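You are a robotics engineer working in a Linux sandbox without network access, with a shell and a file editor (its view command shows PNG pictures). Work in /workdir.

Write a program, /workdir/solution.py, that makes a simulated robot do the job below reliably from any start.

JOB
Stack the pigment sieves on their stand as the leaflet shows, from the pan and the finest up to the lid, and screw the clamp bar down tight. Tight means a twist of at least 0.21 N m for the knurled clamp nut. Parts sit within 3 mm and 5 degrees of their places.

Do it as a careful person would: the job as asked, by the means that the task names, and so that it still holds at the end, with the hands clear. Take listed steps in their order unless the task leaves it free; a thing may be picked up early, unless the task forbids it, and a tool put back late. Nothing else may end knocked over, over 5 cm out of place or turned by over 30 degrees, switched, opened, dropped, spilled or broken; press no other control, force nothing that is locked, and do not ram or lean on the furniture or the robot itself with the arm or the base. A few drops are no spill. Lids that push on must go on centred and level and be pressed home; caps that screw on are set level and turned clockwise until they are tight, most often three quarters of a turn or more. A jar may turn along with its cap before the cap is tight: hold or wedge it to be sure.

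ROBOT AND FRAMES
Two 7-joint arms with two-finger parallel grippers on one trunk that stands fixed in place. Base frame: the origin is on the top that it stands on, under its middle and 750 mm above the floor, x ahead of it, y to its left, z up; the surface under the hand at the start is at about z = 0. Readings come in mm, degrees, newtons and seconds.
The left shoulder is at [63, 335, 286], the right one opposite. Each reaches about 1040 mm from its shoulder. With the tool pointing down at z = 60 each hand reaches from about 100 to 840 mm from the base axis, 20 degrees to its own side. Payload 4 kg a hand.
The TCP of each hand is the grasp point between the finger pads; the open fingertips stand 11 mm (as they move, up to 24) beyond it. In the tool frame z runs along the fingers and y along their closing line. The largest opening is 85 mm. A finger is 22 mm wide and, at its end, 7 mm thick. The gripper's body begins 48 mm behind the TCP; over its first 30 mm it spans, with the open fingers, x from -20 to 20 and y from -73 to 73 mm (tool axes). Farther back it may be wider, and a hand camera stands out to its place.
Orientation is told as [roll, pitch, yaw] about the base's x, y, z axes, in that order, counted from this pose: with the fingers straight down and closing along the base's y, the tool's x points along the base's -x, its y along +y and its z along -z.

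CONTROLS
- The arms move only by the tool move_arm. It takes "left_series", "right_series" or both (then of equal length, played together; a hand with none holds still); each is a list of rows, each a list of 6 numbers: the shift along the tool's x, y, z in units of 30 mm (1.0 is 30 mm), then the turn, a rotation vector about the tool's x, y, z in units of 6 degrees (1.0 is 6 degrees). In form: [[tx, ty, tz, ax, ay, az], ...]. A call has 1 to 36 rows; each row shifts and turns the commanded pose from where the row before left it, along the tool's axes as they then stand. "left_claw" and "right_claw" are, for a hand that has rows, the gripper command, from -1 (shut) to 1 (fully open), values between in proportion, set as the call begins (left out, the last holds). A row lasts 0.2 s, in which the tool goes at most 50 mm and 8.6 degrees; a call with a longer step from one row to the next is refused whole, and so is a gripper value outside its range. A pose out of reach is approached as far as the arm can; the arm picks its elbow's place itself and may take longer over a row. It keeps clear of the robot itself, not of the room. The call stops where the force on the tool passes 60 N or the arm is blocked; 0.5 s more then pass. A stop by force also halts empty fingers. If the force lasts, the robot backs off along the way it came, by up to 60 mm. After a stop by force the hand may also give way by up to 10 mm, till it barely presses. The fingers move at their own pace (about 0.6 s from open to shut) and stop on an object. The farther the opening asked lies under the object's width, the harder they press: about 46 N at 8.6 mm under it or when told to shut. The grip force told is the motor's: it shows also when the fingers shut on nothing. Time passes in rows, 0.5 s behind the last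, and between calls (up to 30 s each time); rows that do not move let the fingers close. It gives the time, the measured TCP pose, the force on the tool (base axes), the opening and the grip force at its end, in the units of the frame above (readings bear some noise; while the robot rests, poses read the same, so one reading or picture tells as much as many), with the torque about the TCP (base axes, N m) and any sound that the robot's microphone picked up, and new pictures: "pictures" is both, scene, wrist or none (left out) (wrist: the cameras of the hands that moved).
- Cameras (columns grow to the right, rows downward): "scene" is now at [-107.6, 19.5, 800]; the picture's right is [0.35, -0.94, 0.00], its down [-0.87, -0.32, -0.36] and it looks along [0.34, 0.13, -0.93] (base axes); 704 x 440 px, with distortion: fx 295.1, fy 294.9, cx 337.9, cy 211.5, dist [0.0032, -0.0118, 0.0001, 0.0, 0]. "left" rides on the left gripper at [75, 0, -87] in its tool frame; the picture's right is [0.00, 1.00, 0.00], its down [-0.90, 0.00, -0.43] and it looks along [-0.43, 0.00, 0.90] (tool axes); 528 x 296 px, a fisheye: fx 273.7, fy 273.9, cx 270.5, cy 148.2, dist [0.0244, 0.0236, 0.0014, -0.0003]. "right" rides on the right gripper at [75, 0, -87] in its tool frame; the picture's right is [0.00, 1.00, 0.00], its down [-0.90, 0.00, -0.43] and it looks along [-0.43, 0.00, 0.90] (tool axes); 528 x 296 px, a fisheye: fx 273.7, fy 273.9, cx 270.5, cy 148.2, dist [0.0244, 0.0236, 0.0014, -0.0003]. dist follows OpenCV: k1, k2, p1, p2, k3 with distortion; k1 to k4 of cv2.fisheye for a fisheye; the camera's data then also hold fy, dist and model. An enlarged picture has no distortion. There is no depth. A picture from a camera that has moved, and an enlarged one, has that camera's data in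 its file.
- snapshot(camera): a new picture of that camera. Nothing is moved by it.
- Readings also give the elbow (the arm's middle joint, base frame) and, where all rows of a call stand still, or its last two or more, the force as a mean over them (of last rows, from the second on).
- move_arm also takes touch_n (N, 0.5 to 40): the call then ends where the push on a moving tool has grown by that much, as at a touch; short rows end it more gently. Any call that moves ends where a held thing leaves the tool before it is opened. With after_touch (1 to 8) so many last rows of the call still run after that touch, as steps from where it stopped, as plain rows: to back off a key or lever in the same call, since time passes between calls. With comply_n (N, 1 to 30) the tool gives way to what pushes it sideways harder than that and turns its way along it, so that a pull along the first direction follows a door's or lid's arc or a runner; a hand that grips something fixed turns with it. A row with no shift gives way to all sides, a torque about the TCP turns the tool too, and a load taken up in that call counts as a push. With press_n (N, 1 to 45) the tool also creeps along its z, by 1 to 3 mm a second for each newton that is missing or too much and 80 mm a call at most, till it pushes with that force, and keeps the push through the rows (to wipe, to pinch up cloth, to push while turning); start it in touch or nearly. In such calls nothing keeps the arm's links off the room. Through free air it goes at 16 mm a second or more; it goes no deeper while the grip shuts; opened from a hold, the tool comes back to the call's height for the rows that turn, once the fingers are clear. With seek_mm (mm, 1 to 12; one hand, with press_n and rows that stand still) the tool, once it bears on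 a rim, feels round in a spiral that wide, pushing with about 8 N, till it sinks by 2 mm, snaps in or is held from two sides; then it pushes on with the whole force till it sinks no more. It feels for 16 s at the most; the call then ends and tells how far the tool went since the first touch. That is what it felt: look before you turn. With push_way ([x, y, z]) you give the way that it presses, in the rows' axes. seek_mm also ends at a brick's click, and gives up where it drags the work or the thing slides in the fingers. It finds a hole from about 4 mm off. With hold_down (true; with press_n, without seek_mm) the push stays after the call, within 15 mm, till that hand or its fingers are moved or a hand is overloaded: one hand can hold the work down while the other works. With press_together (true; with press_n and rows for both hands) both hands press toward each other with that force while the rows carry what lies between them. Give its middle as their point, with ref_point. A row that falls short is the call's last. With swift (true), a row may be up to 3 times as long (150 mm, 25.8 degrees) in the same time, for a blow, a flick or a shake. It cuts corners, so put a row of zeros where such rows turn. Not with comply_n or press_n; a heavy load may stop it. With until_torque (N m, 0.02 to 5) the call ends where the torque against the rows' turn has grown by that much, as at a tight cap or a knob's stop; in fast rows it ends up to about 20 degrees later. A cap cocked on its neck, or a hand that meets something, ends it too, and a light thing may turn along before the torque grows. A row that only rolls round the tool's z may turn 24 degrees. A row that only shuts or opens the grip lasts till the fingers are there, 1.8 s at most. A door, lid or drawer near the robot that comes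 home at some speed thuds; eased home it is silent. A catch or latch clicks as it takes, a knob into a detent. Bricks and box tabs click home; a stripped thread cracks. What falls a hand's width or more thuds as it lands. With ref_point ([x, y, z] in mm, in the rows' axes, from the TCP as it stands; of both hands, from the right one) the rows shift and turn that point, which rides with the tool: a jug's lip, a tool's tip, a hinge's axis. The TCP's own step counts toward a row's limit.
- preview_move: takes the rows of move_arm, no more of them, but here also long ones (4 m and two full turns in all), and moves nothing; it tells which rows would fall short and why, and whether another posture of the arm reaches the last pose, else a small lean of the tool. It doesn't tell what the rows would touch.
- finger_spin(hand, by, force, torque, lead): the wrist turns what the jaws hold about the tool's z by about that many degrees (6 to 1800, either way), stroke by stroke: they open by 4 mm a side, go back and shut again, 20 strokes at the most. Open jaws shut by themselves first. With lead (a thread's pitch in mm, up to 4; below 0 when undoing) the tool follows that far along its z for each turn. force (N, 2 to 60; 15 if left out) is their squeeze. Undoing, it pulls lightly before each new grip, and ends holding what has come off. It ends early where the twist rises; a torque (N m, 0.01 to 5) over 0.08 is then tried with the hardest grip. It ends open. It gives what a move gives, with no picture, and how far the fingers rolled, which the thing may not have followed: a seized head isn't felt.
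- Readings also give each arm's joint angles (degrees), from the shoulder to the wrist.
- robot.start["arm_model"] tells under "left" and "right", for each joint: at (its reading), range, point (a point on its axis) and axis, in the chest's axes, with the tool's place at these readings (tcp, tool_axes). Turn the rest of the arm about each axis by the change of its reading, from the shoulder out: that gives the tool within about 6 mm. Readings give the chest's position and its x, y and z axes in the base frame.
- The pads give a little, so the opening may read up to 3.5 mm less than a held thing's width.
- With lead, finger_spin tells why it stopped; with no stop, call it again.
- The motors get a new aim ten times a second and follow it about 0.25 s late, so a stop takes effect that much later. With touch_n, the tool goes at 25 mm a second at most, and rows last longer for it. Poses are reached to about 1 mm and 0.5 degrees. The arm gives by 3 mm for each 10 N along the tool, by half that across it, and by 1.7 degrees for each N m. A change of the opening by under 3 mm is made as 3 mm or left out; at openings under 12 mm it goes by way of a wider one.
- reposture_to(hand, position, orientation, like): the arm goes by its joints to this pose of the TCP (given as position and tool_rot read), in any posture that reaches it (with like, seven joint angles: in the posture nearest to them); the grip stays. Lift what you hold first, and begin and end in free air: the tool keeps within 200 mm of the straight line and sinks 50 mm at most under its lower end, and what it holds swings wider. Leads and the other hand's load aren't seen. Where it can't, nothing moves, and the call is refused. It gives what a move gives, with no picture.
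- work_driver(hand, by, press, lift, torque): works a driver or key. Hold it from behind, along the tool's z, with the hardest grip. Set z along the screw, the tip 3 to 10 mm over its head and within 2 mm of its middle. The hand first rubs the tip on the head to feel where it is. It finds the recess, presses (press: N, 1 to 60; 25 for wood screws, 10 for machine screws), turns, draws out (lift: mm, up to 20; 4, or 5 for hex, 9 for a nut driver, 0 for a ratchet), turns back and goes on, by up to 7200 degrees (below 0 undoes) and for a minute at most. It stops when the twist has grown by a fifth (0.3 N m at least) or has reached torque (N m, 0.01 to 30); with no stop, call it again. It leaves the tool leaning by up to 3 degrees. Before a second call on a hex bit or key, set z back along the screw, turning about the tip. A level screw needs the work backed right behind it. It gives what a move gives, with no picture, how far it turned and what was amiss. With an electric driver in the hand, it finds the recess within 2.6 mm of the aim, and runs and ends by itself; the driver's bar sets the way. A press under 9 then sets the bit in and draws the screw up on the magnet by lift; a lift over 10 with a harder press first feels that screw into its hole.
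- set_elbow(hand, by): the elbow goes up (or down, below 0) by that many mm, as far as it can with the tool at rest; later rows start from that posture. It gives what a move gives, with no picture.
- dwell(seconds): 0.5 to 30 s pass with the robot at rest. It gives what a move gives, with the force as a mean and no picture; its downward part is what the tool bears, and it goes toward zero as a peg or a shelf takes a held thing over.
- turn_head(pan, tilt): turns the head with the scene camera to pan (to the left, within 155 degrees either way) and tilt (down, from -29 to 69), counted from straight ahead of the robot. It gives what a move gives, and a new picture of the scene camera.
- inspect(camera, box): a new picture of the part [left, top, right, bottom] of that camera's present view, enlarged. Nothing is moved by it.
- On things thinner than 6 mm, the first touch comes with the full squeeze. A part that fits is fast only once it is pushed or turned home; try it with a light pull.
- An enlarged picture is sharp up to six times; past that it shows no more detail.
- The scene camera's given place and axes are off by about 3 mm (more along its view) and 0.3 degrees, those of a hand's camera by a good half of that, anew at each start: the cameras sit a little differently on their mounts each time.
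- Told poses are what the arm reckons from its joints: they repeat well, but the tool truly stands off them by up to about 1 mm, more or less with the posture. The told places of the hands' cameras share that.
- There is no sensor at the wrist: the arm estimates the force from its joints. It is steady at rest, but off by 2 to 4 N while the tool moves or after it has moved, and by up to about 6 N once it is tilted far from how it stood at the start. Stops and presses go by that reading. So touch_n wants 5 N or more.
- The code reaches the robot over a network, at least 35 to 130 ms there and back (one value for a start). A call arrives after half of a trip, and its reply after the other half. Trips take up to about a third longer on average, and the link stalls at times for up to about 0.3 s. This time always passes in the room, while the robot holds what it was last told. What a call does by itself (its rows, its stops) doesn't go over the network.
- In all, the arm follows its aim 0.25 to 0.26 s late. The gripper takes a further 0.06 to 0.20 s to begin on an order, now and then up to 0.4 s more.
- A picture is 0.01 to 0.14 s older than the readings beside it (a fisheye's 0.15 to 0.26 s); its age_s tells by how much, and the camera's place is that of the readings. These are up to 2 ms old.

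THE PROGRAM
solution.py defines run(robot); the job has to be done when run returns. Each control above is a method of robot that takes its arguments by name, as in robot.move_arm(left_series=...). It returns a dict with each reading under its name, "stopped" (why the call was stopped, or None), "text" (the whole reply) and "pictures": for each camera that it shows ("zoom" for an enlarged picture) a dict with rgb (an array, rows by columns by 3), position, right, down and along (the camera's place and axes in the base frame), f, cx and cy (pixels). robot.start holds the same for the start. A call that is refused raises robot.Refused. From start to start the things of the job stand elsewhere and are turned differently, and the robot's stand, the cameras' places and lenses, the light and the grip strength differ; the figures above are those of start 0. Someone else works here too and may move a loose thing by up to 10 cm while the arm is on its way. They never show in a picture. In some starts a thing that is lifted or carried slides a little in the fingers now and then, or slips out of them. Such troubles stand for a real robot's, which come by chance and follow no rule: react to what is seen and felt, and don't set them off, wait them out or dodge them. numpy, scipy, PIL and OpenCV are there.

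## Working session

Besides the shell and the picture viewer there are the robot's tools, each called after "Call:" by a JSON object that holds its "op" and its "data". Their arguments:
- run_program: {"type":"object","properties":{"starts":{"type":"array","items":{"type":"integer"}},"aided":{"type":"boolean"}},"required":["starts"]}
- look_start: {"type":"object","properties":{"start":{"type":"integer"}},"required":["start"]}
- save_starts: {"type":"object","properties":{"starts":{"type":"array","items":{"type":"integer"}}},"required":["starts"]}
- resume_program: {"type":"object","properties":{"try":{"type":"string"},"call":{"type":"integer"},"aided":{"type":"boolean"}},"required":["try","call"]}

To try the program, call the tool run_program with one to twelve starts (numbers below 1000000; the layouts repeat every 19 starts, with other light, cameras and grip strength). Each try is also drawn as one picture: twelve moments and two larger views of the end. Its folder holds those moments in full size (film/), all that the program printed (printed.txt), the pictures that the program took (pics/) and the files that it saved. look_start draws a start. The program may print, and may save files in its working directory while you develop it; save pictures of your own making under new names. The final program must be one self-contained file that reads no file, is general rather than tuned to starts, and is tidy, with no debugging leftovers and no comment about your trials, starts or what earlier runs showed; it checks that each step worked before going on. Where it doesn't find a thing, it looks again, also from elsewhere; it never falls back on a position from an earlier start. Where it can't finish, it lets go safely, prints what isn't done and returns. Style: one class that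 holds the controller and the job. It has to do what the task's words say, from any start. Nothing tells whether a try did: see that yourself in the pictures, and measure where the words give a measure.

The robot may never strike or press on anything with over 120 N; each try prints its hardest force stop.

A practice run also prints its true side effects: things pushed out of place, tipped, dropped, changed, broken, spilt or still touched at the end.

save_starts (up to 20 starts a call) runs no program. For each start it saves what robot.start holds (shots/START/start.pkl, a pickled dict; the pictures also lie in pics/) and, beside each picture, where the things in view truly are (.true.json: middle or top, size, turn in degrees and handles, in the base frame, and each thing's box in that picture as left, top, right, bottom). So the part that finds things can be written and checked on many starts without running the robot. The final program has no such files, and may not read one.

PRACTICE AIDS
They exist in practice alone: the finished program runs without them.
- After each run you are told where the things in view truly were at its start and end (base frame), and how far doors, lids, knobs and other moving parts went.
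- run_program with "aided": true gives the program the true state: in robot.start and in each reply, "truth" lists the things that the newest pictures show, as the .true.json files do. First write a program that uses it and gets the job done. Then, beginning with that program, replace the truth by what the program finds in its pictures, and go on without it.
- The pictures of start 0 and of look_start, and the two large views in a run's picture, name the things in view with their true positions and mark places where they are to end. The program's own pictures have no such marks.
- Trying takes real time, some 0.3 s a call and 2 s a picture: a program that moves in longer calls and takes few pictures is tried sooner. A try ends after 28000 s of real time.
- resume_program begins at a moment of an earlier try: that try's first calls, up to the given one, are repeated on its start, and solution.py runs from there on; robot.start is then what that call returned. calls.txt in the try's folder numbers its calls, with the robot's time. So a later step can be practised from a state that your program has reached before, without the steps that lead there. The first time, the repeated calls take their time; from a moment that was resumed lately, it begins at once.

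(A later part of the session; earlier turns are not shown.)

Call:
{"op": "run_program", "data": {"starts": [252,259,260,261,262,263,264,265,271,276,277,268]}}

```text
start 252: the program ran to its end; ended at 836 s after 374 calls; force stops 0; side effects: none; picture: runs/031_start252/film.png
truly, at the start (base frame, mm): steel pan middle [398.0, 186.0, 27.0], turned -37.0 degrees; blue test sieve middle [560.0, -296.0, 25.0], turned 85.0 degrees; green test sieve middle [430.0, 369.0, 22.0], turned 97.0 degrees; yellow test sieve middle [492.0, -197.0, 25.0], turned -36.0 degrees; orange test sieve middle [598.0, 142.0, 25.0], turned -34.0 degrees; red test sieve middle [663.0, -144.0, 22.0], turned -14.0 degrees; sieve lid middle [376.0, -303.0, 22.0], turned 36.0 degrees; clamp bar middle [645.0, -9.0, 17.0], turned 96.0 degrees; knurled clamp nut middle [644.0, 240.0, 18.0], turned 54.0 degrees; knurled clamp nut middle [575.0, 368.0, 12.0], turned 103.0 degrees; sieve stand middle [520.0, 0.0, 110.0], turned 90.0 degrees; pigment sieves work board middle [505.0, 0.0, 5.0], turned 90.0 degrees; pigment sieves leaflet middle [222.0, 8.0, 133.0], turned 85.0 degrees
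truly, at the end (base frame, mm): steel pan middle [520.0, 0.0, 41.0], turned -41.0 degrees; blue test sieve middle [520.0, 0.0, 65.0], turned 131.0 degrees; green test sieve middle [520.0, 0.0, 86.0], turned -35.0 degrees; yellow test sieve middle [520.0, 0.0, 108.0], turned -7.0 degrees; orange test sieve middle [519.0, 0.0, 130.0], turned -58.0 degrees; red test sieve middle [519.0, 0.0, 152.0], turned 25.0 degrees; sieve lid middle [519.0, 0.0, 171.0], turned 71.0 degrees; clamp bar middle [519.0, -1.0, 190.0], turned 90.0 degrees; knurled clamp nut middle [520.0, -60.0, 203.0], turned 16.0 degrees; knurled clamp nut middle [520.0, 60.0, 203.0], turned -35.0 degrees
The sieves are stacked and both clamp nuts are tight.

start 259: the program ran to its end; ended at 772 s after 318 calls; force stops 0; side effects: none; picture: runs/031_start259/film.png
truly, at the start (base frame, mm): steel pan middle [402.0, 43.0, 27.0], turned 67.0 degrees; blue test sieve middle [618.0, -305.0, 25.0], turned 165.0 degrees; green test sieve middle [650.0, 271.0, 25.0], turned 110.0 degrees; yellow test sieve middle [485.0, -198.0, 25.0], turned -119.0 degrees; orange test sieve middle [555.0, 171.0, 25.0], turned -106.0 degrees; red test sieve middle [545.0, -385.0, 25.0], turned -92.0 degrees; sieve lid middle [394.0, -297.0, 22.0], turned 87.0 degrees; clamp bar middle [631.0, -151.0, 17.0], turned 90.0 degrees; knurled clamp nut middle [557.0, 321.0, 9.0], turned 153.0 degrees; knurled clamp nut middle [457.0, 325.0, 7.0], turned -85.0 degrees; sieve stand middle [520.0, -50.0, 110.0], turned 90.0 degrees; pigment sieves work board middle [505.0, -50.0, 5.0], turned 90.0 degrees; pigment sieves leaflet middle [220.0, 39.0, 133.0], turned 93.0 degrees
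truly, at the end (base frame, mm): steel pan middle [520.0, -50.0, 41.0], turned 80.0 degrees; blue test sieve middle [520.0, -51.0, 65.0], turned -151.0 degrees; green test sieve middle [520.0, -50.0, 86.0], turned 76.0 degrees; yellow test sieve middle [520.0, -50.0, 108.0], turned -102.0 degrees; orange test sieve middle [521.0, -50.0, 130.0], turned -133.0 degrees; red test sieve middle [521.0, -50.0, 152.0], turned -48.0 degrees; sieve lid middle [522.0, -50.0, 171.0], turned 116.0 degrees; clamp bar middle [520.0, -50.0, 190.0], turned 89.0 degrees; knurled clamp nut middle [520.0, 10.0, 203.0], turned 13.0 degrees; knurled clamp nut middle [520.0, -110.0, 203.0], turned 130.0 degrees; wet room sliding door middle [290.0, 773.0, 311.0], slid to 1060.0 (shut 0.0, open 1060.0)
truly, parts that move: wet room sliding door slides from 0 (shut) to 1060 (open) mm: 1060 at the start, 1060 to 1060 on the way, 1060 at the end
The sieves are stacked and both clamp nuts are tight.

start 260: the program ran to its end; ended at 923 s after 417 calls; force stops 0; side effects: none; picture: runs/031_start260/film.png
truly, at the start (base frame, mm): steel pan middle [414.0, -86.0, 27.0], turned 8.0 degrees; blue test sieve middle [224.0, 437.0, 25.0], turned -151.0 degrees; green test sieve middle [180.0, -237.0, 25.0], turned 105.0 degrees; yellow test sieve middle [323.0, 242.0, 25.0], turned 115.0 degrees; orange test sieve middle [214.0, -146.0, 25.0], turned 134.0 degrees; red test sieve middle [358.0, 452.0, 25.0], turned 150.0 degrees; sieve lid middle [196.0, 242.0, 22.0], turned 42.0 degrees; clamp bar middle [139.0, 106.0, 15.0], turned 124.0 degrees; knurled clamp nut middle [312.0, -225.0, 18.0], turned -112.0 degrees; knurled clamp nut middle [263.0, -39.0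, 18.0], turned 2.0 degrees; pigment sieves leaflet middle [578.0, 150.0, 133.0], turned -89.0 degrees; sieve stand middle [280.0, 100.0, 110.0], turned -90.0 degrees; pigment sieves work board middle [295.0, 100.0, 5.0], turned -90.0 degrees
truly, at the end (base frame, mm): steel pan middle [280.0, 100.0, 41.0], turned 7.0 degrees; blue test sieve middle [280.0, 100.0, 65.0], turned 128.0 degrees; green test sieve middle [280.0, 100.0, 86.0], turned 116.0 degrees; yellow test sieve middle [280.0, 100.0, 108.0], turned 69.0 degrees; orange test sieve middle [280.0, 100.0, 130.0], turned 162.0 degrees; red test sieve middle [281.0, 100.0, 152.0], turned 80.0 degrees; sieve lid middle [281.0, 101.0, 171.0], turned 36.0 degrees; clamp bar middle [280.0, 100.0, 190.0], turned 90.0 degrees; knurled clamp nut middle [280.0, 40.0, 203.0], turned -88.0 degrees; knurled clamp nut middle [280.0, 160.0, 203.0], turned 6.0 degrees; wet room sliding door middle [510.0, -723.0, 311.0], slid to 1060.0 (shut 0.0, open 1060.0); pigment sieves leaflet middle [578.0, 150.0, 133.0], turned -89.0 degrees
truly, parts that move: wet room sliding door slides from 0 (shut) to 1060 (open) mm: 1060 at the start, 1060 to 1060 on the way, 1060 at the end
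The sieves are stacked and both clamp nuts are tight.

start 261: the program ran to its end; ended at 941 s after 416 calls; force stops 0; side effects: none; picture: runs/031_start261/film.png
truly, at the start (base frame, mm): steel pan middle [458.0, -91.0, 27.0], turned 82.0 degrees; blue test sieve middle [175.0, 350.0, 20.0], turned -156.0 degrees; green test sieve middle [183.0, -82.0, 21.0], turned -70.0 degrees; yellow test sieve middle [467.0, 172.0, 25.0], turned 160.0 degrees; orange test sieve middle [440.0, -284.0, 25.0], turned 162.0 degrees; red test sieve middle [425.0, 328.0, 25.0], turned -42.0 degrees; sieve lid middle [187.0, 190.0, 19.0], turned -16.0 degrees; clamp bar middle [184.0, 90.0, 15.0], turned 174.0 degrees; knurled clamp nut middle [261.0, -284.0, 18.0], turned 179.0 degrees; knurled clamp nut middle [514.0, -230.0, 7.0], turned -26.0 degrees; pigment sieves leaflet middle [644.0, 124.0, 133.0], turned -94.0 degrees; sieve stand middle [330.0, 50.0, 110.0], turned -90.0 degrees; pigment sieves work board middle [345.0, 50.0, 5.0], turned -90.0 degrees; wet room sliding door middle [559.0, -773.0, 311.0], slid to 1060.0 (shut 0.0, open 1060.0)
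truly, at the end (base frame, mm): steel pan middle [331.0, 50.0, 41.0], turned 83.0 degrees; blue test sieve middle [331.0, 50.0, 65.0], turned -157.0 degrees; green test sieve middle [331.0, 50.0, 86.0], turned -44.0 degrees; yellow test sieve middle [331.0, 50.0, 108.0], turned 133.0 degrees; orange test sieve middle [331.0, 50.0, 130.0], turned -149.0 degrees; red test sieve middle [331.0, 50.0, 152.0], turned -88.0 degrees; sieve lid middle [331.0, 50.0, 171.0], turned -31.0 degrees; clamp bar middle [331.0, 49.0, 190.0], turned 90.0 degrees; knurled clamp nut middle [330.0, -10.0, 203.0], turned -162.0 degrees; knurled clamp nut middle [330.0, 110.0, 203.0], turned 18.0 degrees; wet room sliding door middle [559.0, -773.0, 311.0], slid to 1060.0 (shut 0.0, open 1060.0)
truly, parts that move: wet room sliding door slides from 0 (shut) to 1060 (open) mm: 1060 at the start, 1060 to 1060 on the way, 1060 at the end
The sieves are stacked and both clamp nuts are tight.

start 262: the program ran to its end; ended at 827 s after 368 calls; force stops 0; side effects: none; picture: runs/031_start262/film.png
truly, at the start (base frame, mm): steel pan middle [516.0, 141.0, 27.0], turned 176.0 degrees; blue test sieve middle [688.0, -279.0, 14.0], turned -22.0 degrees; green test sieve middle [628.0, 203.0, 25.0], turned 107.0 degrees; yellow test sieve middle [421.0, -27.0, 25.0], turned -12.0 degrees; orange test sieve middle [513.0, 290.0, 25.0], turned 113.0 degrees; red test sieve middle [440.0, -420.0, 22.0], turned 167.0 degrees; sieve lid middle [537.0, -247.0, 22.0], turned -87.0 degrees; clamp bar middle [651.0, -32.0, 17.0], turned 126.0 degrees; knurled clamp nut middle [369.0, 221.0, 18.0], turned 74.0 degrees; knurled clamp nut middle [397.0, 293.0,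 18.0], turned 27.0 degrees; sieve stand middle [520.0, -50.0, 110.0], turned 90.0 degrees; pigment sieves work board middle [505.0, -50.0, 5.0], turned 90.0 degrees; pigment sieves leaflet middle [208.0, 10.0, 133.0], turned 96.0 degrees
truly, at the end (base frame, mm): steel pan middle [520.0, -50.0, 41.0], turned -147.0 degrees; blue test sieve middle [520.0, -49.0, 65.0], turned 8.0 degrees; green test sieve middle [520.0, -50.0, 86.0], turned 74.0 degrees; yellow test sieve middle [520.0, -50.0, 108.0], turned -25.0 degrees; orange test sieve middle [520.0, -50.0, 130.0], turned 75.0 degrees; red test sieve middle [520.0, -50.0, 152.0], turned -67.0 degrees; sieve lid middle [521.0, -50.0, 171.0], turned -69.0 degrees; clamp bar middle [521.0, -50.0, 190.0], turned 89.0 degrees; knurled clamp nut middle [520.0, -110.0, 203.0], turned 46.0 degrees; knurled clamp nut middle [520.0, 10.0, 203.0], turned -26.0 degrees; wet room sliding door middle [290.0, 773.0, 311.0], slid to 1060.0 (shut 0.0, open 1060.0)
truly, parts that move: wet room sliding door slides from 0 (shut) to 1060 (open) mm: 1060 at the start, 1060 to 1060 on the way, 1060 at the end
The sieves are stacked and both clamp nuts are tight.

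start 263: the program ran to its end; ended at 897 s after 429 calls; force stops 0; side effects: none; picture: runs/031_start263/film.png
truly, at the start (base frame, mm): steel pan middle [337.0, -193.0, 27.0], turned -85.0 degrees; blue test sieve middle [241.0, 205.0, 25.0], turned 31.0 degrees; green test sieve middle [299.0, -352.0, 25.0], turned 170.0 degrees; yellow test sieve middle [450.0, -133.0, 25.0], turned 146.0 degrees; orange test sieve middle [184.0, -342.0, 21.0], turned -126.0 degrees; red test sieve middle [418.0, 218.0, 25.0], turned 2.0 degrees; sieve lid middle [342.0, 306.0, 22.0], turned 45.0 degrees; clamp bar middle [299.0, 67.0, 17.0], turned 178.0 degrees; knurled clamp nut middle [215.0, -159.0, 18.0], turned -33.0 degrees; knurled clamp nut middle [368.0, -301.0, 18.0], turned -179.0 degrees; pigment sieves leaflet middle [633.0, -7.0, 133.0], turned -86.0 degrees; sieve stand middle [330.0, -50.0, 110.0], turned -90.0 degrees; pigment sieves work board middle [345.0, -50.0, 5.0], turned -90.0 degrees; wet room sliding door middle [560.0, -873.0, 311.0], slid to 1060.0 (shut 0.0, open 1060.0)
truly, at the end (base frame, mm): steel pan middle [330.0, -50.0, 41.0], turned -86.0 degrees; blue test sieve middle [330.0, -50.0, 65.0], turned 6.0 degrees; green test sieve middle [330.0, -51.0, 86.0], turned -145.0 degrees; yellow test sieve middle [331.0, -51.0, 108.0], turned 161.0 degrees; orange test sieve middle [331.0, -51.0, 130.0], turned -115.0 degrees; red test sieve middle [331.0, -51.0, 152.0], turned -44.0 degrees; sieve lid middle [331.0, -51.0, 171.0], turned -2.0 degrees; clamp bar middle [330.0, -51.0, 190.0], turned 90.0 degrees; knurled clamp nut middle [330.0, -110.0, 203.0], turned -76.0 degrees; knurled clamp nut middle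 [330.0, 10.0, 203.0], turned -141.0 degrees; folded blue t-shirt middle [523.0, 699.0, 31.0], turned -89.0 degrees
truly, parts that move: wet room sliding door slides from 0 (shut) to 1060 (open) mm: 1060 at the start, 1060 to 1060 on the way, 1060 at the end
The sieves are stacked and both clamp nuts are tight.

start 264: the program ran to its end; ended at 933 s after 391 calls; force stops 0; side effects: none; picture: runs/031_start264/film.png
truly, at the start (base frame, mm): steel pan middle [465.0, 110.0, 27.0], turned -107.0 degrees; blue test sieve middle [693.0, -259.0, 14.0], turned 93.0 degrees; green test sieve middle [562.0, 89.0, 25.0], turned -177.0 degrees; yellow test sieve middle [397.0, -236.0, 25.0], turned -9.0 degrees; orange test sieve middle [490.0, 294.0, 25.0], turned 103.0 degrees; red test sieve middle [472.0, -417.0, 23.0], turned -124.0 degrees; sieve lid middle [620.0, -231.0, 22.0], turned 84.0 degrees; clamp bar middle [620.0, -50.0, 17.0], turned 90.0 degrees; knurled clamp nut middle [423.0, 320.0, 10.0], turned -71.0 degrees; knurled clamp nut middle [627.0, 76.0, 18.0], turned 99.0 degrees; pigment sieves leaflet middle [203.0, 11.0, 133.0], turned 95.0 degrees; sieve stand middle [520.0, -50.0, 110.0], turned 90.0 degrees; pigment sieves work board middle [505.0, -50.0, 5.0], turned 90.0 degrees
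truly, at the end (base frame, mm): steel pan middle [520.0, -50.0, 41.0], turned -109.0 degrees; blue test sieve middle [520.0, -51.0, 65.0], turned 122.0 degrees; green test sieve middle [520.0, -50.0, 86.0], turned -164.0 degrees; yellow test sieve middle [520.0, -51.0, 108.0], turned 18.0 degrees; orange test sieve middle [520.0, -50.0, 130.0], turned 65.0 degrees; red test sieve middle [521.0, -50.0, 152.0], turned 4.0 degrees; sieve lid middle [521.0, -50.0, 171.0], turned 103.0 degrees; clamp bar middle [521.0, -50.0, 190.0], turned 90.0 degrees; knurled clamp nut middle [520.0, 10.0, 203.0], turned 149.0 degrees; knurled clamp nut middle [520.0, -110.0, 203.0], turned 74.0 degrees; wet room sliding door middle [290.0, 773.0, 311.0], slid to 1060.0 (shut 0.0, open 1060.0)
truly, parts that move: wet room sliding door slides from 0 (shut) to 1060 (open) mm: 1060 at the start, 1060 to 1060 on the way, 1060 at the end
The sieves are stacked and both clamp nuts are tight.

start 265: the program ran to its end; ended at 918 s after 408 calls; force stops 0; side effects: none; picture: runs/031_start265/film.png
truly, at the start (base frame, mm): steel pan middle [451.0, 29.0, 27.0], turned -80.0 degrees; blue test sieve middle [244.0, 416.0, 23.0], turned 95.0 degrees; green test sieve middle [510.0, -248.0, 20.0], turned 166.0 degrees; yellow test sieve middle [329.0, -101.0, 25.0], turned -131.0 degrees; orange test sieve middle [186.0, -169.0, 22.0], turned -53.0 degrees; red test sieve middle [434.0, 311.0, 25.0], turned 85.0 degrees; sieve lid middle [230.0, 253.0, 22.0], turned 93.0 degrees; clamp bar middle [184.0, 102.0, 15.0], turned -119.0 degrees; knurled clamp nut middle [208.0, -60.0, 18.0], turned -155.0 degrees; knurled clamp nut middle [343.0, -261.0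, 18.0], turned -1.0 degrees; sieve stand middle [330.0, 50.0, 110.0], turned -90.0 degrees; pigment sieves work board middle [345.0, 50.0, 5.0], turned -90.0 degrees; pigment sieves leaflet middle [656.0, 89.0, 133.0], turned -99.0 degrees
truly, at the end (base frame, mm): steel pan middle [330.0, 50.0, 41.0], turned -62.0 degrees; blue test sieve middle [330.0, 50.0, 65.0], turned -42.0 degrees; green test sieve middle [330.0, 50.0, 86.0], turned -147.0 degrees; yellow test sieve middle [330.0, 50.0, 108.0], turned -110.0 degrees; orange test sieve middle [330.0, 50.0, 130.0], turned -32.0 degrees; red test sieve middle [330.0, 50.0, 152.0], turned 39.0 degrees; sieve lid middle [330.0, 51.0, 171.0], turned 74.0 degrees; clamp bar middle [330.0, 50.0, 190.0], turned -90.0 degrees; knurled clamp nut middle [330.0, 110.0, 203.0], turned -174.0 degrees; knurled clamp nut middle [330.0, -10.0, 203.0], turned 20.0 degrees; wet room sliding door middle [559.0, -773.0, 311.0], slid to 1060.0 (shut 0.0, open 1060.0)
truly, parts that move: wet room sliding door slides from 0 (shut) to 1060 (open) mm: 1060 at the start, 1060 to 1060 on the way, 1060 at the end
The sieves are stacked and both clamp nuts are tight.

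start 271: the program ran to its end; ended at 837 s after 357 calls; force stops 0; side effects: none; picture: runs/031_start271/film.png
truly, at the start (base frame, mm): steel pan middle [398.0, 186.0, 27.0], turned -37.0 degrees; blue test sieve middle [560.0, -296.0, 25.0], turned 85.0 degrees; green test sieve middle [430.0, 369.0, 22.0], turned 97.0 degrees; yellow test sieve middle [492.0, -197.0, 25.0], turned -36.0 degrees; orange test sieve middle [598.0, 142.0, 25.0], turned -34.0 degrees; red test sieve middle [663.0, -144.0, 22.0], turned -14.0 degrees; sieve lid middle [376.0, -303.0, 22.0], turned 36.0 degrees; clamp bar middle [645.0, -9.0, 17.0], turned 96.0 degrees; knurled clamp nut middle [644.0, 240.0, 18.0], turned 54.0 degrees; knurled clamp nut middle [575.0, 368.0, 12.0], turned 103.0 degrees; sieve stand middle [520.0, 0.0, 110.0], turned 90.0 degrees; pigment sieves work board middle [505.0, 0.0, 5.0], turned 90.0 degrees; pigment sieves leaflet middle [222.0, 8.0, 133.0], turned 85.0 degrees
truly, at the end (base frame, mm): steel pan middle [520.0, 0.0, 41.0], turned -38.0 degrees; blue test sieve middle [520.0, 0.0, 65.0], turned 126.0 degrees; green test sieve middle [520.0, 0.0, 86.0], turned -35.0 degrees; yellow test sieve middle [520.0, 0.0, 108.0], turned -11.0 degrees; orange test sieve middle [520.0, 0.0, 130.0], turned -57.0 degrees; red test sieve middle [520.0, 0.0, 152.0], turned 31.0 degrees; sieve lid middle [521.0, 0.0, 171.0], turned 71.0 degrees; clamp bar middle [520.0, 0.0, 190.0], turned 90.0 degrees; knurled clamp nut middle [520.0, -60.0, 203.0], turned 9.0 degrees; knurled clamp nut middle [520.0, 60.0, 203.0], turned -30.0 degrees
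The sieves are stacked and both clamp nuts are tight.

start 276: the program ran to its end; ended at 829 s after 354 calls; force stops 0; side effects: none; picture: runs/031_start276/film.png
truly, at the start (base frame, mm): steel pan middle [400.0, -105.0, 27.0], turned 104.0 degrees; blue test sieve middle [601.0, -416.0, 25.0], turned -141.0 degrees; green test sieve middle [667.0, 222.0, 21.0], turned -55.0 degrees; yellow test sieve middle [450.0, -239.0, 25.0], turned 146.0 degrees; orange test sieve middle [615.0, 108.0, 25.0], turned -36.0 degrees; red test sieve middle [598.0, -270.0, 25.0], turned -67.0 degrees; sieve lid middle [461.0, -470.0, 19.0], turned 163.0 degrees; clamp bar middle [663.0, -52.0, 15.0], turned -70.0 degrees; knurled clamp nut middle [553.0, 272.0, 9.0], turned -70.0 degrees; knurled clamp nut middle [409.0, 146.0, 18.0], turned 126.0 degrees; sieve stand middle [520.0, -100.0, 110.0], turned 90.0 degrees; pigment sieves work board middle [505.0, -100.0, 5.0], turned 90.0 degrees; pigment sieves leaflet middle [219.0, -27.0, 133.0], turned 92.0 degrees
truly, at the end (base frame, mm): steel pan middle [520.0, -100.0, 41.0], turned 95.0 degrees; blue test sieve middle [520.0, -100.0, 65.0], turned -90.0 degrees; green test sieve middle [520.0, -100.0, 86.0], turned -104.0 degrees; yellow test sieve middle [521.0, -99.0, 108.0], turned -172.0 degrees; orange test sieve middle [520.0, -100.0, 130.0], turned -55.0 degrees; red test sieve middle [521.0, -100.0, 152.0], turned -34.0 degrees; sieve lid middle [521.0, -100.0, 171.0], turned -83.0 degrees; clamp bar middle [520.0, -100.0, 190.0], turned -90.0 degrees; knurled clamp nut middle [520.0, -40.0, 203.0], turned 150.0 degrees; knurled clamp nut middle [520.0, -160.0, 203.0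], turned 75.0 degrees; wet room sliding door middle [290.0, 723.0, 311.0], slid to 1060.0 (shut 0.0, open 1060.0)
truly, parts that move: wet room sliding door slides from 0 (shut) to 1060 (open) mm: 1060 at the start, 1060 to 1060 on the way, 1060 at the end
The sieves are stacked and both clamp nuts are tight.

start 277: the program ran to its end; ended at 862 s after 360 calls; force stops 0; side effects: none; picture: runs/031_start277/film.png
truly, at the start (base frame, mm): steel pan middle [415.0, 82.0, 27.0], turned -103.0 degrees; blue test sieve middle [615.0, -249.0, 25.0], turned -123.0 degrees; green test sieve middle [671.0, 188.0, 20.0], turned 169.0 degrees; yellow test sieve middle [403.0, -53.0, 25.0], turned -138.0 degrees; orange test sieve middle [392.0, 340.0, 25.0], turned 57.0 degrees; red test sieve middle [384.0, -171.0, 25.0], turned 78.0 degrees; sieve lid middle [445.0, -265.0, 20.0], turned 22.0 degrees; clamp bar middle [656.0, -46.0, 16.0], turned 47.0 degrees; knurled clamp nut middle [505.0, 337.0, 18.0], turned 72.0 degrees; knurled clamp nut middle [550.0, 434.0, 18.0], turned 105.0 degrees; pigment sieves leaflet middle [212.0, 21.0, 133.0], turned 96.0 degrees; sieve stand middle [520.0, 100.0, 110.0], turned 90.0 degrees; pigment sieves work board middle [505.0, 100.0, 5.0], turned 90.0 degrees
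truly, at the end (base frame, mm): steel pan middle [521.0, 100.0, 41.0], turned -85.0 degrees; blue test sieve middle [520.0, 100.0, 65.0], turned -81.0 degrees; green test sieve middle [520.0, 100.0, 86.0], turned 127.0 degrees; yellow test sieve middle [520.0, 100.0, 108.0], turned -133.0 degrees; orange test sieve middle [521.0, 100.0, 130.0], turned 19.0 degrees; red test sieve middle [521.0, 100.0, 152.0], turned 93.0 degrees; sieve lid middle [521.0, 100.0, 171.0], turned 156.0 degrees; clamp bar middle [521.0, 99.0, 190.0], turned 90.0 degrees; knurled clamp nut middle [520.0, 40.0, 203.0], turned 24.0 degrees; knurled clamp nut middle [520.0, 160.0, 203.0], turned 52.0 degrees
The sieves are stacked and both clamp nuts are tight.

start 268: the program ran to its end; ended at 849 s after 355 calls; force stops 0; side effects: none; picture: runs/031_start268/film.png
truly, at the start (base frame, mm): steel pan middle [387.0, 191.0, 27.0], turned 138.0 degrees; blue test sieve middle [599.0, -251.0, 25.0], turned 1.0 degrees; green test sieve middle [413.0, 343.0, 25.0], turned 39.0 degrees; yellow test sieve middle [397.0, 74.0, 25.0], turned -55.0 degrees; orange test sieve middle [663.0, -91.0, 22.0], turned 91.0 degrees; red test sieve middle [594.0, -180.0, 25.0], turned -82.0 degrees; sieve lid middle [509.0, -367.0, 20.0], turned -169.0 degrees; clamp bar middle [602.0, 1.0, 17.0], turned -89.0 degrees; knurled clamp nut middle [494.0, 353.0, 18.0], turned -162.0 degrees; knurled clamp nut middle [596.0, 274.0, 18.0], turned -126.0 degrees; sieve stand middle [520.0, 0.0, 110.0], turned 90.0 degrees; pigment sieves work board middle [505.0, 0.0, 5.0], turned 90.0 degrees; pigment sieves leaflet middle [198.0, -54.0, 133.0], turned 88.0 degrees
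truly, at the end (base frame, mm): steel pan middle [520.0, 0.0, 41.0], turned 142.0 degrees; blue test sieve middle [520.0, 0.0, 65.0], turned -15.0 degrees; green test sieve middle [520.0, 0.0, 86.0], turned -6.0 degrees; yellow test sieve middle [520.0, 0.0, 108.0], turned -62.0 degrees; orange test sieve middle [520.0, 0.0, 130.0], turned 129.0 degrees; red test sieve middle [520.0, 0.0, 152.0], turned -60.0 degrees; sieve lid middle [519.0, -1.0, 171.0], turned -41.0 degrees; clamp bar middle [519.0, 0.0, 190.0], turned -90.0 degrees; knurled clamp nut middle [520.0, 60.0, 203.0], turned -179.0 degrees; knurled clamp nut middle [520.0, -60.0, 203.0], turned 175.0 degrees
The sieves are stacked and both clamp nuts are tight.
```

```bash
cd /workdir && cat dev/brief.py; python3 dev/brief.py runs/031* | cut -c1-900
```

```text
"""short digest of traced runs"""
import sys,re,os
for d in sys.argv[1:]:
    L=open(d+'/trace.txt').read().split('\n');out=[];cur=None
    for l in L:
        s=l[7:].strip()
        if s.startswith('> place'): out.append('| '+s[8:].replace('clamp ','').split()[0]+':')
        elif s.startswith('> pick'): out.append('p')
        elif s.startswith('> insert'): out.append('I')
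        elif s.startswith('> hunt'): out.append('HUNT')
        elif s.startswith('> find_stand_again'): out.append('STAND')
        elif s.startswith('> set_down'): out.append('DOWN')
        elif 'DROPPED' in s: out.append('DROP@%s'%l[:6].strip())
        elif s.startswith('feel'): out.append('f%.0f'%float(re.findall(r'-?[\d.]+',s)[2]))
        elif 'FAILED' in s: out.append('noway')
        elif s.startswith('move short'): out.append('short')
        elif s.startswith('send stopped') and 'as was asked' not in s: out.append('t' if 'torque grew' in s else '' if 'left the tool' in s else 'STOP(%s)'%s[44:90])
        elif s.startswith('check_seat') and 'True' not in s: out.append('UNSEATED')
        elif s.startswith('finger_spin'): out.append('s'+re.search(r'rolled: (-?\d+)',s).group(1)+('T' if 'torque asked' in s else '' if 'None' in s else '?'))
        elif s.startswith('twist'): out.append('t'+s.split()[1])
        elif s.startswith('DEV'): out.append(s)
        elif s.startswith('real'): out.append('|| '+l[:6].strip()+' '+s)
        elif 'Traceback' in s: out.append('CRASH')
        elif re.search(r'sound|thud|click|crack',s): out.append('SND')
    print(os.path.basename(d),' '.join(out),'|',open(d+'/printed.txt').read().strip()[-150:].replace('\n',' '))
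031_start252 | pan: p f0 I f8 | blue: p f-0 I f7 short | green: p f0 I f8 | yellow: p f0 I f7 short | orange: p f-0 I f8 | red: p f-1 DOWN f7 p f-0 I f8 | lid: p f-1 I f7 short | bar: p f-0 I f7 | first: p f-0 I f8 s890 s880 s404T t t t | second: HUNT p f0 I f8 s910 s890 s363T t t t || 835.5 real 1571 s cpu 57 s | The sieves are stacked and both clamp nuts are tight.
031_start259 | pan: p f-0 I f7 | blue: p f1 I f7 | green: p f-1 I f8 | yellow: p f0 I f8 | orange: p f0 I f8 | red: p f-0 I f8 | lid: p f0 I f7 short | bar: p f-0 I f8 | first: p p f-0 I f7 short s890 s880 s379T t t t | second: p f-0 I f7 s900 s880 s379T t t t || 771.9 real 1482 s cpu 61 s | The sieves are stacked and both clamp nuts are tight.
031_start260 DEV reposture | pan: p f0 I f8 | blue: p f0 DOWN f8 p f-1 I f8 | green: p f0 DOWN f7 p f-1 I f8 | yellow: p f0 I f8 | orange: p f-0 I f8 | red: p f-0 I f8 | lid: p f0 DOWN f6 p f-0 I  short noway DROP@345.4 HUNT p f-0 I f8 | bar: p f-0 DOWN f1 p f-0 I f8 | first: p f0 I f8 s880 s880 s404T t t t | second: p f-0 I f8 s870 s880 s404T s1T t t t || 923.1 real 1689 s cpu 84 s | The sieves are stacked and both clamp nuts are tight.
031_start261 | pan: p f-0 I f8 | blue: p p f-0 DOWN f5 p f-1 I f8 | green: p p f-1 DOWN f8 p f-1 I f9 | yellow: p f0 I f8 | orange: p f0 I f9 | red: p f-0 I f8 | lid: HUNT p f0 DOWN f6 p f-1 I f8 | bar: p f-1 I f6 | first: p f-0 DOWN f6 p f-1 I f8 s880 s880 s404T s21T t t t | second: p f1 I f8 s920 s900 s351T t s21T t t t || 940.6 real 1790 s cpu 78 s | The sieves are stacked and both clamp nuts are tight.
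031_start262 DEV reposture | pan: p p p f-0 I f8 | blue: p f-0 I f8 | green: p f0 I f8 | yellow: p f-1  short DROP@199.7 HUNT p f-1 I f8 | orange: p f-0 I f8 | red: p f0 I f9 | lid: p f0 I f8 | bar: p f-1 I noway noway I DOWN f5 p f0 I f8 | first: p f-0 I f8 s890 s880 s417T t t t | second: p f-1 I f8 s900 s880 s379T t t t || 826.6 real 1577 s cpu 67 s | The sieves are stacked and both clamp nuts are tight.
031_start263 | pan: p f-0 I f8 | blue: p f0 DOWN f7 p f0 I f8 | green: p f0 DOWN f7 p f-0 I f8 | yellow: p f-0 I f8 | orange: p f0 DOWN f5 p f-1 I f8 | red: p f-0 I f9 | lid: p f1 I f8 | bar: p f-0 DOWN f5 p f-0 I f33 STAND I f9 | first: p f-0 DOWN f5 p f1 I f8 s880 s880 s405T t t t | second: p f0 I f7 s880 s880 s404T t t t || 896.6 real 1699 s cpu 76 s | The sieves are stacked and both clamp nuts are tight.
031_start264 | pan: p f-1  short DROP@93.6 HUNT p p f1 I  short noway DROP@124.1 HUNT p p f-0  short DROP@151.8 HUNT p p f-0 I f9 | blue: p f0 I f8 | green: p f-1 I f9 | yellow: p f0 I f8 | orange: p f1 I f9 | red: p f-1 I f8 short | lid: p f-0 I f8 | bar: p p f-0 I f7 | first: p f-1 I f9 s890 s880 s378T s2T t t t | second: p f-0 I f9 s900 s880 s379T s1T t t t || 933.5 real 1802 s cpu 93 s | The sieves are stacked and both clamp nuts are tight.
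031_start265 | pan: p f-0 I f8 | blue: p f1 I f8 | green: p p p f0 I f8 | yellow: p f0 I f9 | orange: p f-1 DOWN f7 p f-0 I f9 | red: p f-0 I f8 | lid: p f0 DOWN f7 p f-0 I f8 | bar: p f-0 DOWN f5 p f-1 I f7 | first: p f-0 I f8 s880 s880 s404T t t t | second: p f-1 I f8 s930 s890 s322T t s1T t t s2T t t t || 917.7 real 1763 s cpu 67 s | The sieves are stacked and both clamp nuts are tight.
031_start268 | pan: p f-0 I f9 | blue: p f-1 I f9 | green: p f0 I f8 | yellow: p f0 I f9 | orange: p f0 DOWN f8 p f0 I f9 | red: p f-0 I f9 | lid: p f-0 I f8 | bar: p f-0 DOWN f5 p f0 I f8 | first: p f-0 I f8 s900 s880 s406T t t t | second: p f-0 I f9 s910 s890 s370T t t t || 848.9 real 1565 s cpu 66 s | The sieves are stacked and both clamp nuts are tight.
031_start271 | pan: p f-0 I f9 | blue: p f0 I f8 | green: p f-0 I f9 | yellow: p f0 I f8 | orange: p f0 I f9 | red: p f0 DOWN f7 p f-0 I f8 | lid: p f0 I f8 | bar: p f0 I f8 | first: p f-0 I f9 short s890 s880 s379T t t t | second: HUNT p f-0 I f9 s910 s890 s363T s2T t t t || 837.2 real 1572 s cpu 54 s | The sieves are stacked and both clamp nuts are tight.
031_start276 | pan: p f0 I f8 | blue: p f0 I f8 | green: p f-0 DOWN f8 p f-0 I f9 | yellow: p f1 I f8 | orange: p f-1 I f9 | red: p f1 I f8 | lid: p f0 I f8 | bar: p f0 DOWN f3 p f0 I f8 | first: p f0 I f8 s930 s890 s322T t t t | second: p f-1 I f9 s900 s880 s378T t t t || 828.7 real 1572 s cpu 60 s | The sieves are stacked and both clamp nuts are tight.
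031_start277 | pan: p f-0 I f8 | blue: p f-0 I f8 | green: p f1 DOWN f8 p f0 I f9 | yellow: p f0 I f8 | orange: p f-0 I f9 | red: p f1 I f8 | lid: p f-0 I f8 short | bar: p f-1 DOWN f5 p f-0 I f7 | first: p f0 I f9 s910 s890 s363T s2T t t t | second: p f-0 I f9 s920 s890 s361T t t t || 862.1 real 1662 s cpu 56 s | The sieves are stacked and both clamp nuts are tight.
```

```bash
cd /workdir && grep -B3 -A3 "move short" runs/031_start252/trace.txt | head -24 | cut -c1-220; echo; grep -B3 -A3 "move short" runs/031_start271/trace.txt | head -24 | cut -c1-220; echo; sed -n '/place clamp bar/,/place first/p' runs/031_start262/trace.txt | cut -c1-250; echo; sed -n '/place clamp bar/,/place first/p' runs/031_start263/trace.txt | cut -c1-220 | tail -42
```

```text
 123.5    fit#16 measure_seat 0.61 [518.   -1.5  -0.6] tilt 0.2
 123.5   measure_seat [-0.4 -0.3] (0.1s)
 129.4   feel left [-0.9 -0.2  7.2] r [519.4  -0.3  87.3] lean 1 tw 9 gap 53.7 J [30, 47, -10, 79, 9, 54, 3] (0.0s)
 132.2   move short of [518.9  -0.7 122.2] r [517.7  -1.5 116. ] lean 1 tw 9 gap 64.8 J [30, 44, -10, 78, 8, 57, 4] (0.0s)
 132.2    fit#17 check_seat 0.84 [518.6  -0.7  63.8] tilt 0.6
 132.2     fit#17 measure_seat 0.70 [518.   -1.3  -1.2] tilt 0.2
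 132.2    measure_seat [-0.4 -0.1] (0.0s)
--
 191.2    fit#26 measure_seat 0.65 [518.2  -1.3  -1.2] tilt 0.3
 191.2   measure_seat [ 0.2 -0. ] (0.1s)
 197.0   feel left [-0.7 -0.   7.1] r [519.1  -1.1 130.5] lean 1 tw 10 gap 53.7 J [29, 44, -11, 76, 9, 60, 4] (0.0s)
 199.6   move short of [518.3  -1.7 165.3] r [518.3  -2.5 158.7] lean 1 tw 10 gap 64.5 J [29, 41, -12, 75, 8, 63, 4] (0.0s)
 199.6    fit#27 check_seat 0.86 [518.9  -1.1 107.8] tilt 0.5
 199.6     fit#27 measure_seat 0.73 [518.4  -1.2  -0.7] tilt 0.2
 199.6    measure_seat [ 0.2 -0. ] (0.1s)
--
 307.9    fit#45 measure_seat 0.63 [518.   -1.   -1.2] tilt 0.2
 307.9   measure_seat [-0.5  0.5] (0.2s)
 311.8   feel left [-0.8 -0.2  7.2] r [518.8  -0.5 195. ] lean 0 tw 1 gap 23.5 J [31, 40, -8, 70, 6, 70, -2] (0.0s)
 314.4   move short of [518.6  -0.6 226.9] r [518.1  -0.7 220.4] lean 1 tw 2 gap 34.3 J [31, 39, -9, 67, 5, 74, -2] (0.0s)
 314.4    fit#46 check_seat 0.79 [518.9  -0.4 170.8] tilt 0.8
 314.4     fit#46 measure_seat 0.65 [518.3  -1.2  -1.4] tilt 0.2
 314.4    measure_seat [-0.   0.3] (0.2s)

 367.9    fit#55 measure_seat 0.58 [519.9   1.2  -0.1] tilt 0.0
 367.9   measure_seat [0.1 0.4] (0.1s)
 373.6   feel left [-0.5 -0.   9. ] l [519.7 -59.9 232.7] lean 1 tw 3 gap 28.0 J [44, 44, 9, 54, -6, 83, 2] (0.0s)
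 376.4   move short of [520.  -60.  263.6] l [519.  -60.2 255.3] lean 1 tw 3 gap 38.1 J [44, 44, 9, 50, -6, 87, 1] (0.0s)
 376.4    fit#56 check_seat 0.70 [519.9 -59.4 210.5] tilt 1.0
 376.4     fit#56 measure_seat 0.65 [519.9   0.6  -0. ] tilt 0.0
 376.4    measure_seat [0.  0.1] (0.1s)

 323.7  > place clamp bar
 323.7  > pick clamp bar
 328.6    travel r [ 511.1 -430.2  390.2] lean 0 tw 12 gap 34.4 J [-10, 21, 5, 66, -2, 94, 14] (0.3s)
 333.2   travel l [636.9 -36.9 140.4] lean 6 tw -19 gap 40.8 J [32, 59, -9, 42, 14, 77, 15] (0.1s)
 333.2   fit#48 sight 0.79 [650.3 -32.1  17.3] tilt 0.7
 335.1   fit#49 sight 0.90 [651.3 -32.3  16.9] tilt 0.3
 339.1   feel left [ 0.5 -0.2 -1.3] l [650.9 -32.   37.7] lean 1 tw -22 gap 40.8 J [29, 70, -11, 36, 10, 75, 19] (0.0s)
 341.8    fit#50 check_hold 0.79 [651.3 -31.8  75.6] tilt 1.2
 341.8   check_hold held [-0.1 -0.3 22.4] pitch -0.5 meas True (0.1s)
 341.8  > insert clamp bar
 341.8    route none (0.2s)
 341.8   travel FAILED to [519.6 -48.7 252.4] l [651.2 -32.2  98. ] lean 1 tw -22 gap 24.0 J [29, 67, -11, 32, 10, 82, 19] (0.2s)
 341.8    route none (0.2s)
 341.8   travel FAILED to [520.3 -49.  252.4] l [651.2 -32.2  98. ] lean 1 tw -22 gap 24.0 J [29, 67, -11, 32, 10, 82, 19] (0.2s)
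 341.8    fit#51 check_hold 0.81 [651.2 -31.7  75.4] tilt 1.1
 341.8   check_hold held [-0.2 -0.4 22.6] pitch -0.5 meas True (0.1s)
 341.8  > insert clamp bar
 341.8    fit#52 check_hold 0.80 [651.3 -31.7  75.6] tilt 1.0
 341.8   check_hold held [-0.1 -0.4 22.4] pitch -0.4 meas True (0.1s)
 341.8  > set_down
 345.0   travel l [563.9 131.8  99.5] lean 1 tw -18 gap 24.0 J [16, 43, -9, 83, 8, 53, 13] (0.0s)
 345.0    fit#53 check_hold 0.79 [564.3 132.4  77.5] tilt 0.8
 345.0   check_hold held [-0.3 -0.6 22. ] pitch 0.2 meas True (0.1s)
 348.9    send stopped: stopped in row 9 (left hand): the force on the tool changed by as much as was asked; the commanded pose now lies on the row's line, as far along as the tool got F [-0.2, 0.8, 2.6] (0.0s)
 348.9   feel left [-0.5  0.2  5.4] l [564.3 131.   38.2] lean 0 tw -18 gap 24.0 J [17, 49, -8, 85, 9, 46, 12] (0.0s)
 351.4  > pick clamp bar
 352.6   travel l [565.3 132.6 138.8] lean 0 tw -18 gap 40.0 J [15, 41, -10, 80, 7, 59, 13] (0.0s)
 352.6   fit#54 sight 0.94 [564.8 131.1  17.4] tilt 0.4
 354.4   fit#55 sight 0.94 [564.7 131.2  18. ] tilt 0.6
 358.4   feel left [ 0.2 -0.3  0.3] l [563.9 131.4  39.3] lean 0 tw -18 gap 40.0 J [16, 49, -9, 85, 9, 47, 12] (0.0s)
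 360.8    fit#56 check_hold 0.81 [563.9 131.3  76.1] tilt 0.5
 360.8   check_hold held [-0.  -0.4 22.7] pitch -0.6 meas True (0.1s)
 360.8  > insert clamp bar
 366.1   travel l [519.2 -48.9 253. ] lean 0 tw -50 gap 24.0 J [31, 44, -21, 54, 14, 84, 42] (0.2s)
 366.1    fit#57 check_hold 0.78 [519.4 -49.2 228.2] tilt 0.5
 366.1   check_hold held [ 0.2 -0.  24.8] pitch 0.2 meas True (0.1s)
 366.1    fit#57 measure_seat 0.72 [519.7 -50.   -0.1] tilt 0.1
 366.1   measure_seat [ 0.  -0.6] (0.2s)
 373.6    send stopped: stopped in row 19 (left hand): the force on the tool changed by as much as was asked; the commanded pose now lies on the row's line, as far along as the tool got F [-0.6, 0.6, 2.0] (0.0s)
 373.6   feel left [-0.2  0.2  8.3] l [520.1 -49.4 215.1] lean 0 tw -50 gap 24.0 J [30, 45, -21, 58, 15, 79, 42] (0.0s)
 375.7    fit#58 check_seat 0.79 [519.8 -49.6 189.5] tilt 0.6
 375.7     fit#58 measure_seat 0.67 [519.3 -49.7   0.3] tilt 0.1
 375.7    measure_seat [-0.1 -0.4] (0.2s)
 375.7   check_seat True [-0.7  0.1 -0.5] tilt 0.6 (0.3s)
 375.7  > place first clamp nut

 375.2  > insert clamp bar
 381.1   travel l [331.5 -50.  252.5] lean 0 tw -35 gap 24.0 J [43, 25, -17, 86, 7, 70, 29] (0.2s)
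 381.1    fit#62 check_hold 0.75 [331.2 -50.4 230.7] tilt 0.1
 381.1   check_hold held [ 0.4  0.3 21.8] pitch -0.3 meas True (0.1s)
 381.1    fit#62 measure_seat 0.59 [331.4 -52.5  -0. ] tilt 0.0
 381.1   measure_seat [ 0.4 -1.1] (0.2s)
 384.3    send stopped: stopped in row 6 (left hand): the force on the tool changed by as much as was asked; the commanded pose now lies on the row's line, as far along as the tool got F [-2.0, -0.3, 0.4] (0.0s)
 384.3   feel left [ 0.  -0.3 33. ] l [331.2 -50.8 236.8] lean 0 tw -35 gap 24.0 J [43, 26, -17, 88, 8, 68, 29] (0.0s)
 384.3    fit#63 check_hold 0.77 [330.6 -51.3 214.9] tilt 0.1
 384.3   check_hold held [ 0.4  0.5 21.9] pitch -0.4 meas True (0.1s)
 386.5   > find_stand_again clamp bar
 391.3     travel l [510.4 430.3 388.7] lean 0 tw -12 gap 24.0 J [-4, 20, 14, 67, -5, 93, 17] (0.4s)
 392.4    fit#64 find_stand_again 0.55 [332.3 -40.7   0. ] tilt 0.3
 398.3     travel l [333.7 -42.1 294.1] lean 0 tw -80 gap 24.0 J [38, 24, -24, 81, 9, 78, 72] (0.0s)
 398.3      fit#65 check_hold 0.79 [332.6 -42.6 273.4] tilt 0.5
 398.3     check_hold held [ 1.1  0.4 20.7] pitch 0.3 meas True (0.1s)
 398.3     fit#66 gauge_stand 0.66 [330.4 -51.3  -3.4] tilt 0.2
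 398.3     fit#66 gauge_stand 0.66 [330.6 -51.2   0.5] tilt 0.3
 404.1     travel l [332.2 -39.5 294.2] lean 0 tw 80 gap 24.0 J [59, 21, 8, 83, -3, 76, -77] (0.0s)
 404.1      fit#67 check_hold 0.67 [332.2 -40.3 272.3] tilt 0.4
 404.1     check_hold held [-0.4  0.6 21.9] pitch -0.5 meas True (0.1s)
 404.1     fit#68 gauge_stand 0.54 [330.  -52.1   0.8] tilt 0.4
 404.1     fit#68 gauge_stand 0.57 [330.  -50.7   0.9] tilt 0.1
 407.9     travel l [332.1 -40.7 295.3] lean 0 tw 1 gap 24.0 J [49, 22, -7, 82, 3, 77, -2] (0.0s)
 407.9      fit#69 check_hold 0.82 [332.2 -41.9 274.3] tilt 0.5
 407.9     check_hold held [ 1.   0.7 21. ] pitch 0.3 meas True (0.1s)
 407.9     fit#70 gauge_stand 0.68 [329.9 -51.3  -5.1] tilt 0.1
 407.9     fit#70 gauge_stand 0.50 [329.7 -51.6  -4.4] tilt 0.2
 407.9    gauge_stand left [ 0.3 -0.7 -1.1] [330.  -50.9] (1.5s)
 407.9  > insert clamp bar
 410.3   travel l [330.6 -50.2 250.8] lean 1 tw -35 gap 24.0 J [45, 25, -15, 85, 7, 71, 30] (0.0s)
 410.3    fit#71 check_hold 0.71 [330.8 -50.4 230.1] tilt 0.7
 410.3   check_hold held [ 0.4 -0.2 20.7] pitch -0.1 meas True (0.1s)
 410.3    fit#71 measure_seat 0.56 [331.7 -51.8   0. ] tilt 0.0
 410.3   measure_seat [ 0.9 -0.4] (0.2s)
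 415.9    send stopped: stopped in row 18 (left hand): the force on the tool changed by as much as was asked; the commanded pose now lies on the row's line, as far along as the tool got F [-2.2, -0.5, 2.5] (0.0s)
 415.9   feel left [ 0.2 -0.4  9. ] l [330.4 -50.7 211.7] lean 0 tw -35 gap 24.0 J [44, 27, -15, 90, 7, 63, 29] (0.0s)
 418.0    fit#72 check_seat 0.78 [330.5 -51.2 189.7] tilt 1.2
 418.0     fit#72 measure_seat 0.50 [330.1 -51.3   0.3] tilt 0.3
 418.0    measure_seat [ 0.6 -0.2] (0.2s)
 418.0   check_seat True [-0.3 -0.5 -0.3] tilt 1.2 (0.3s)
 418.0  > place first clamp nut
```

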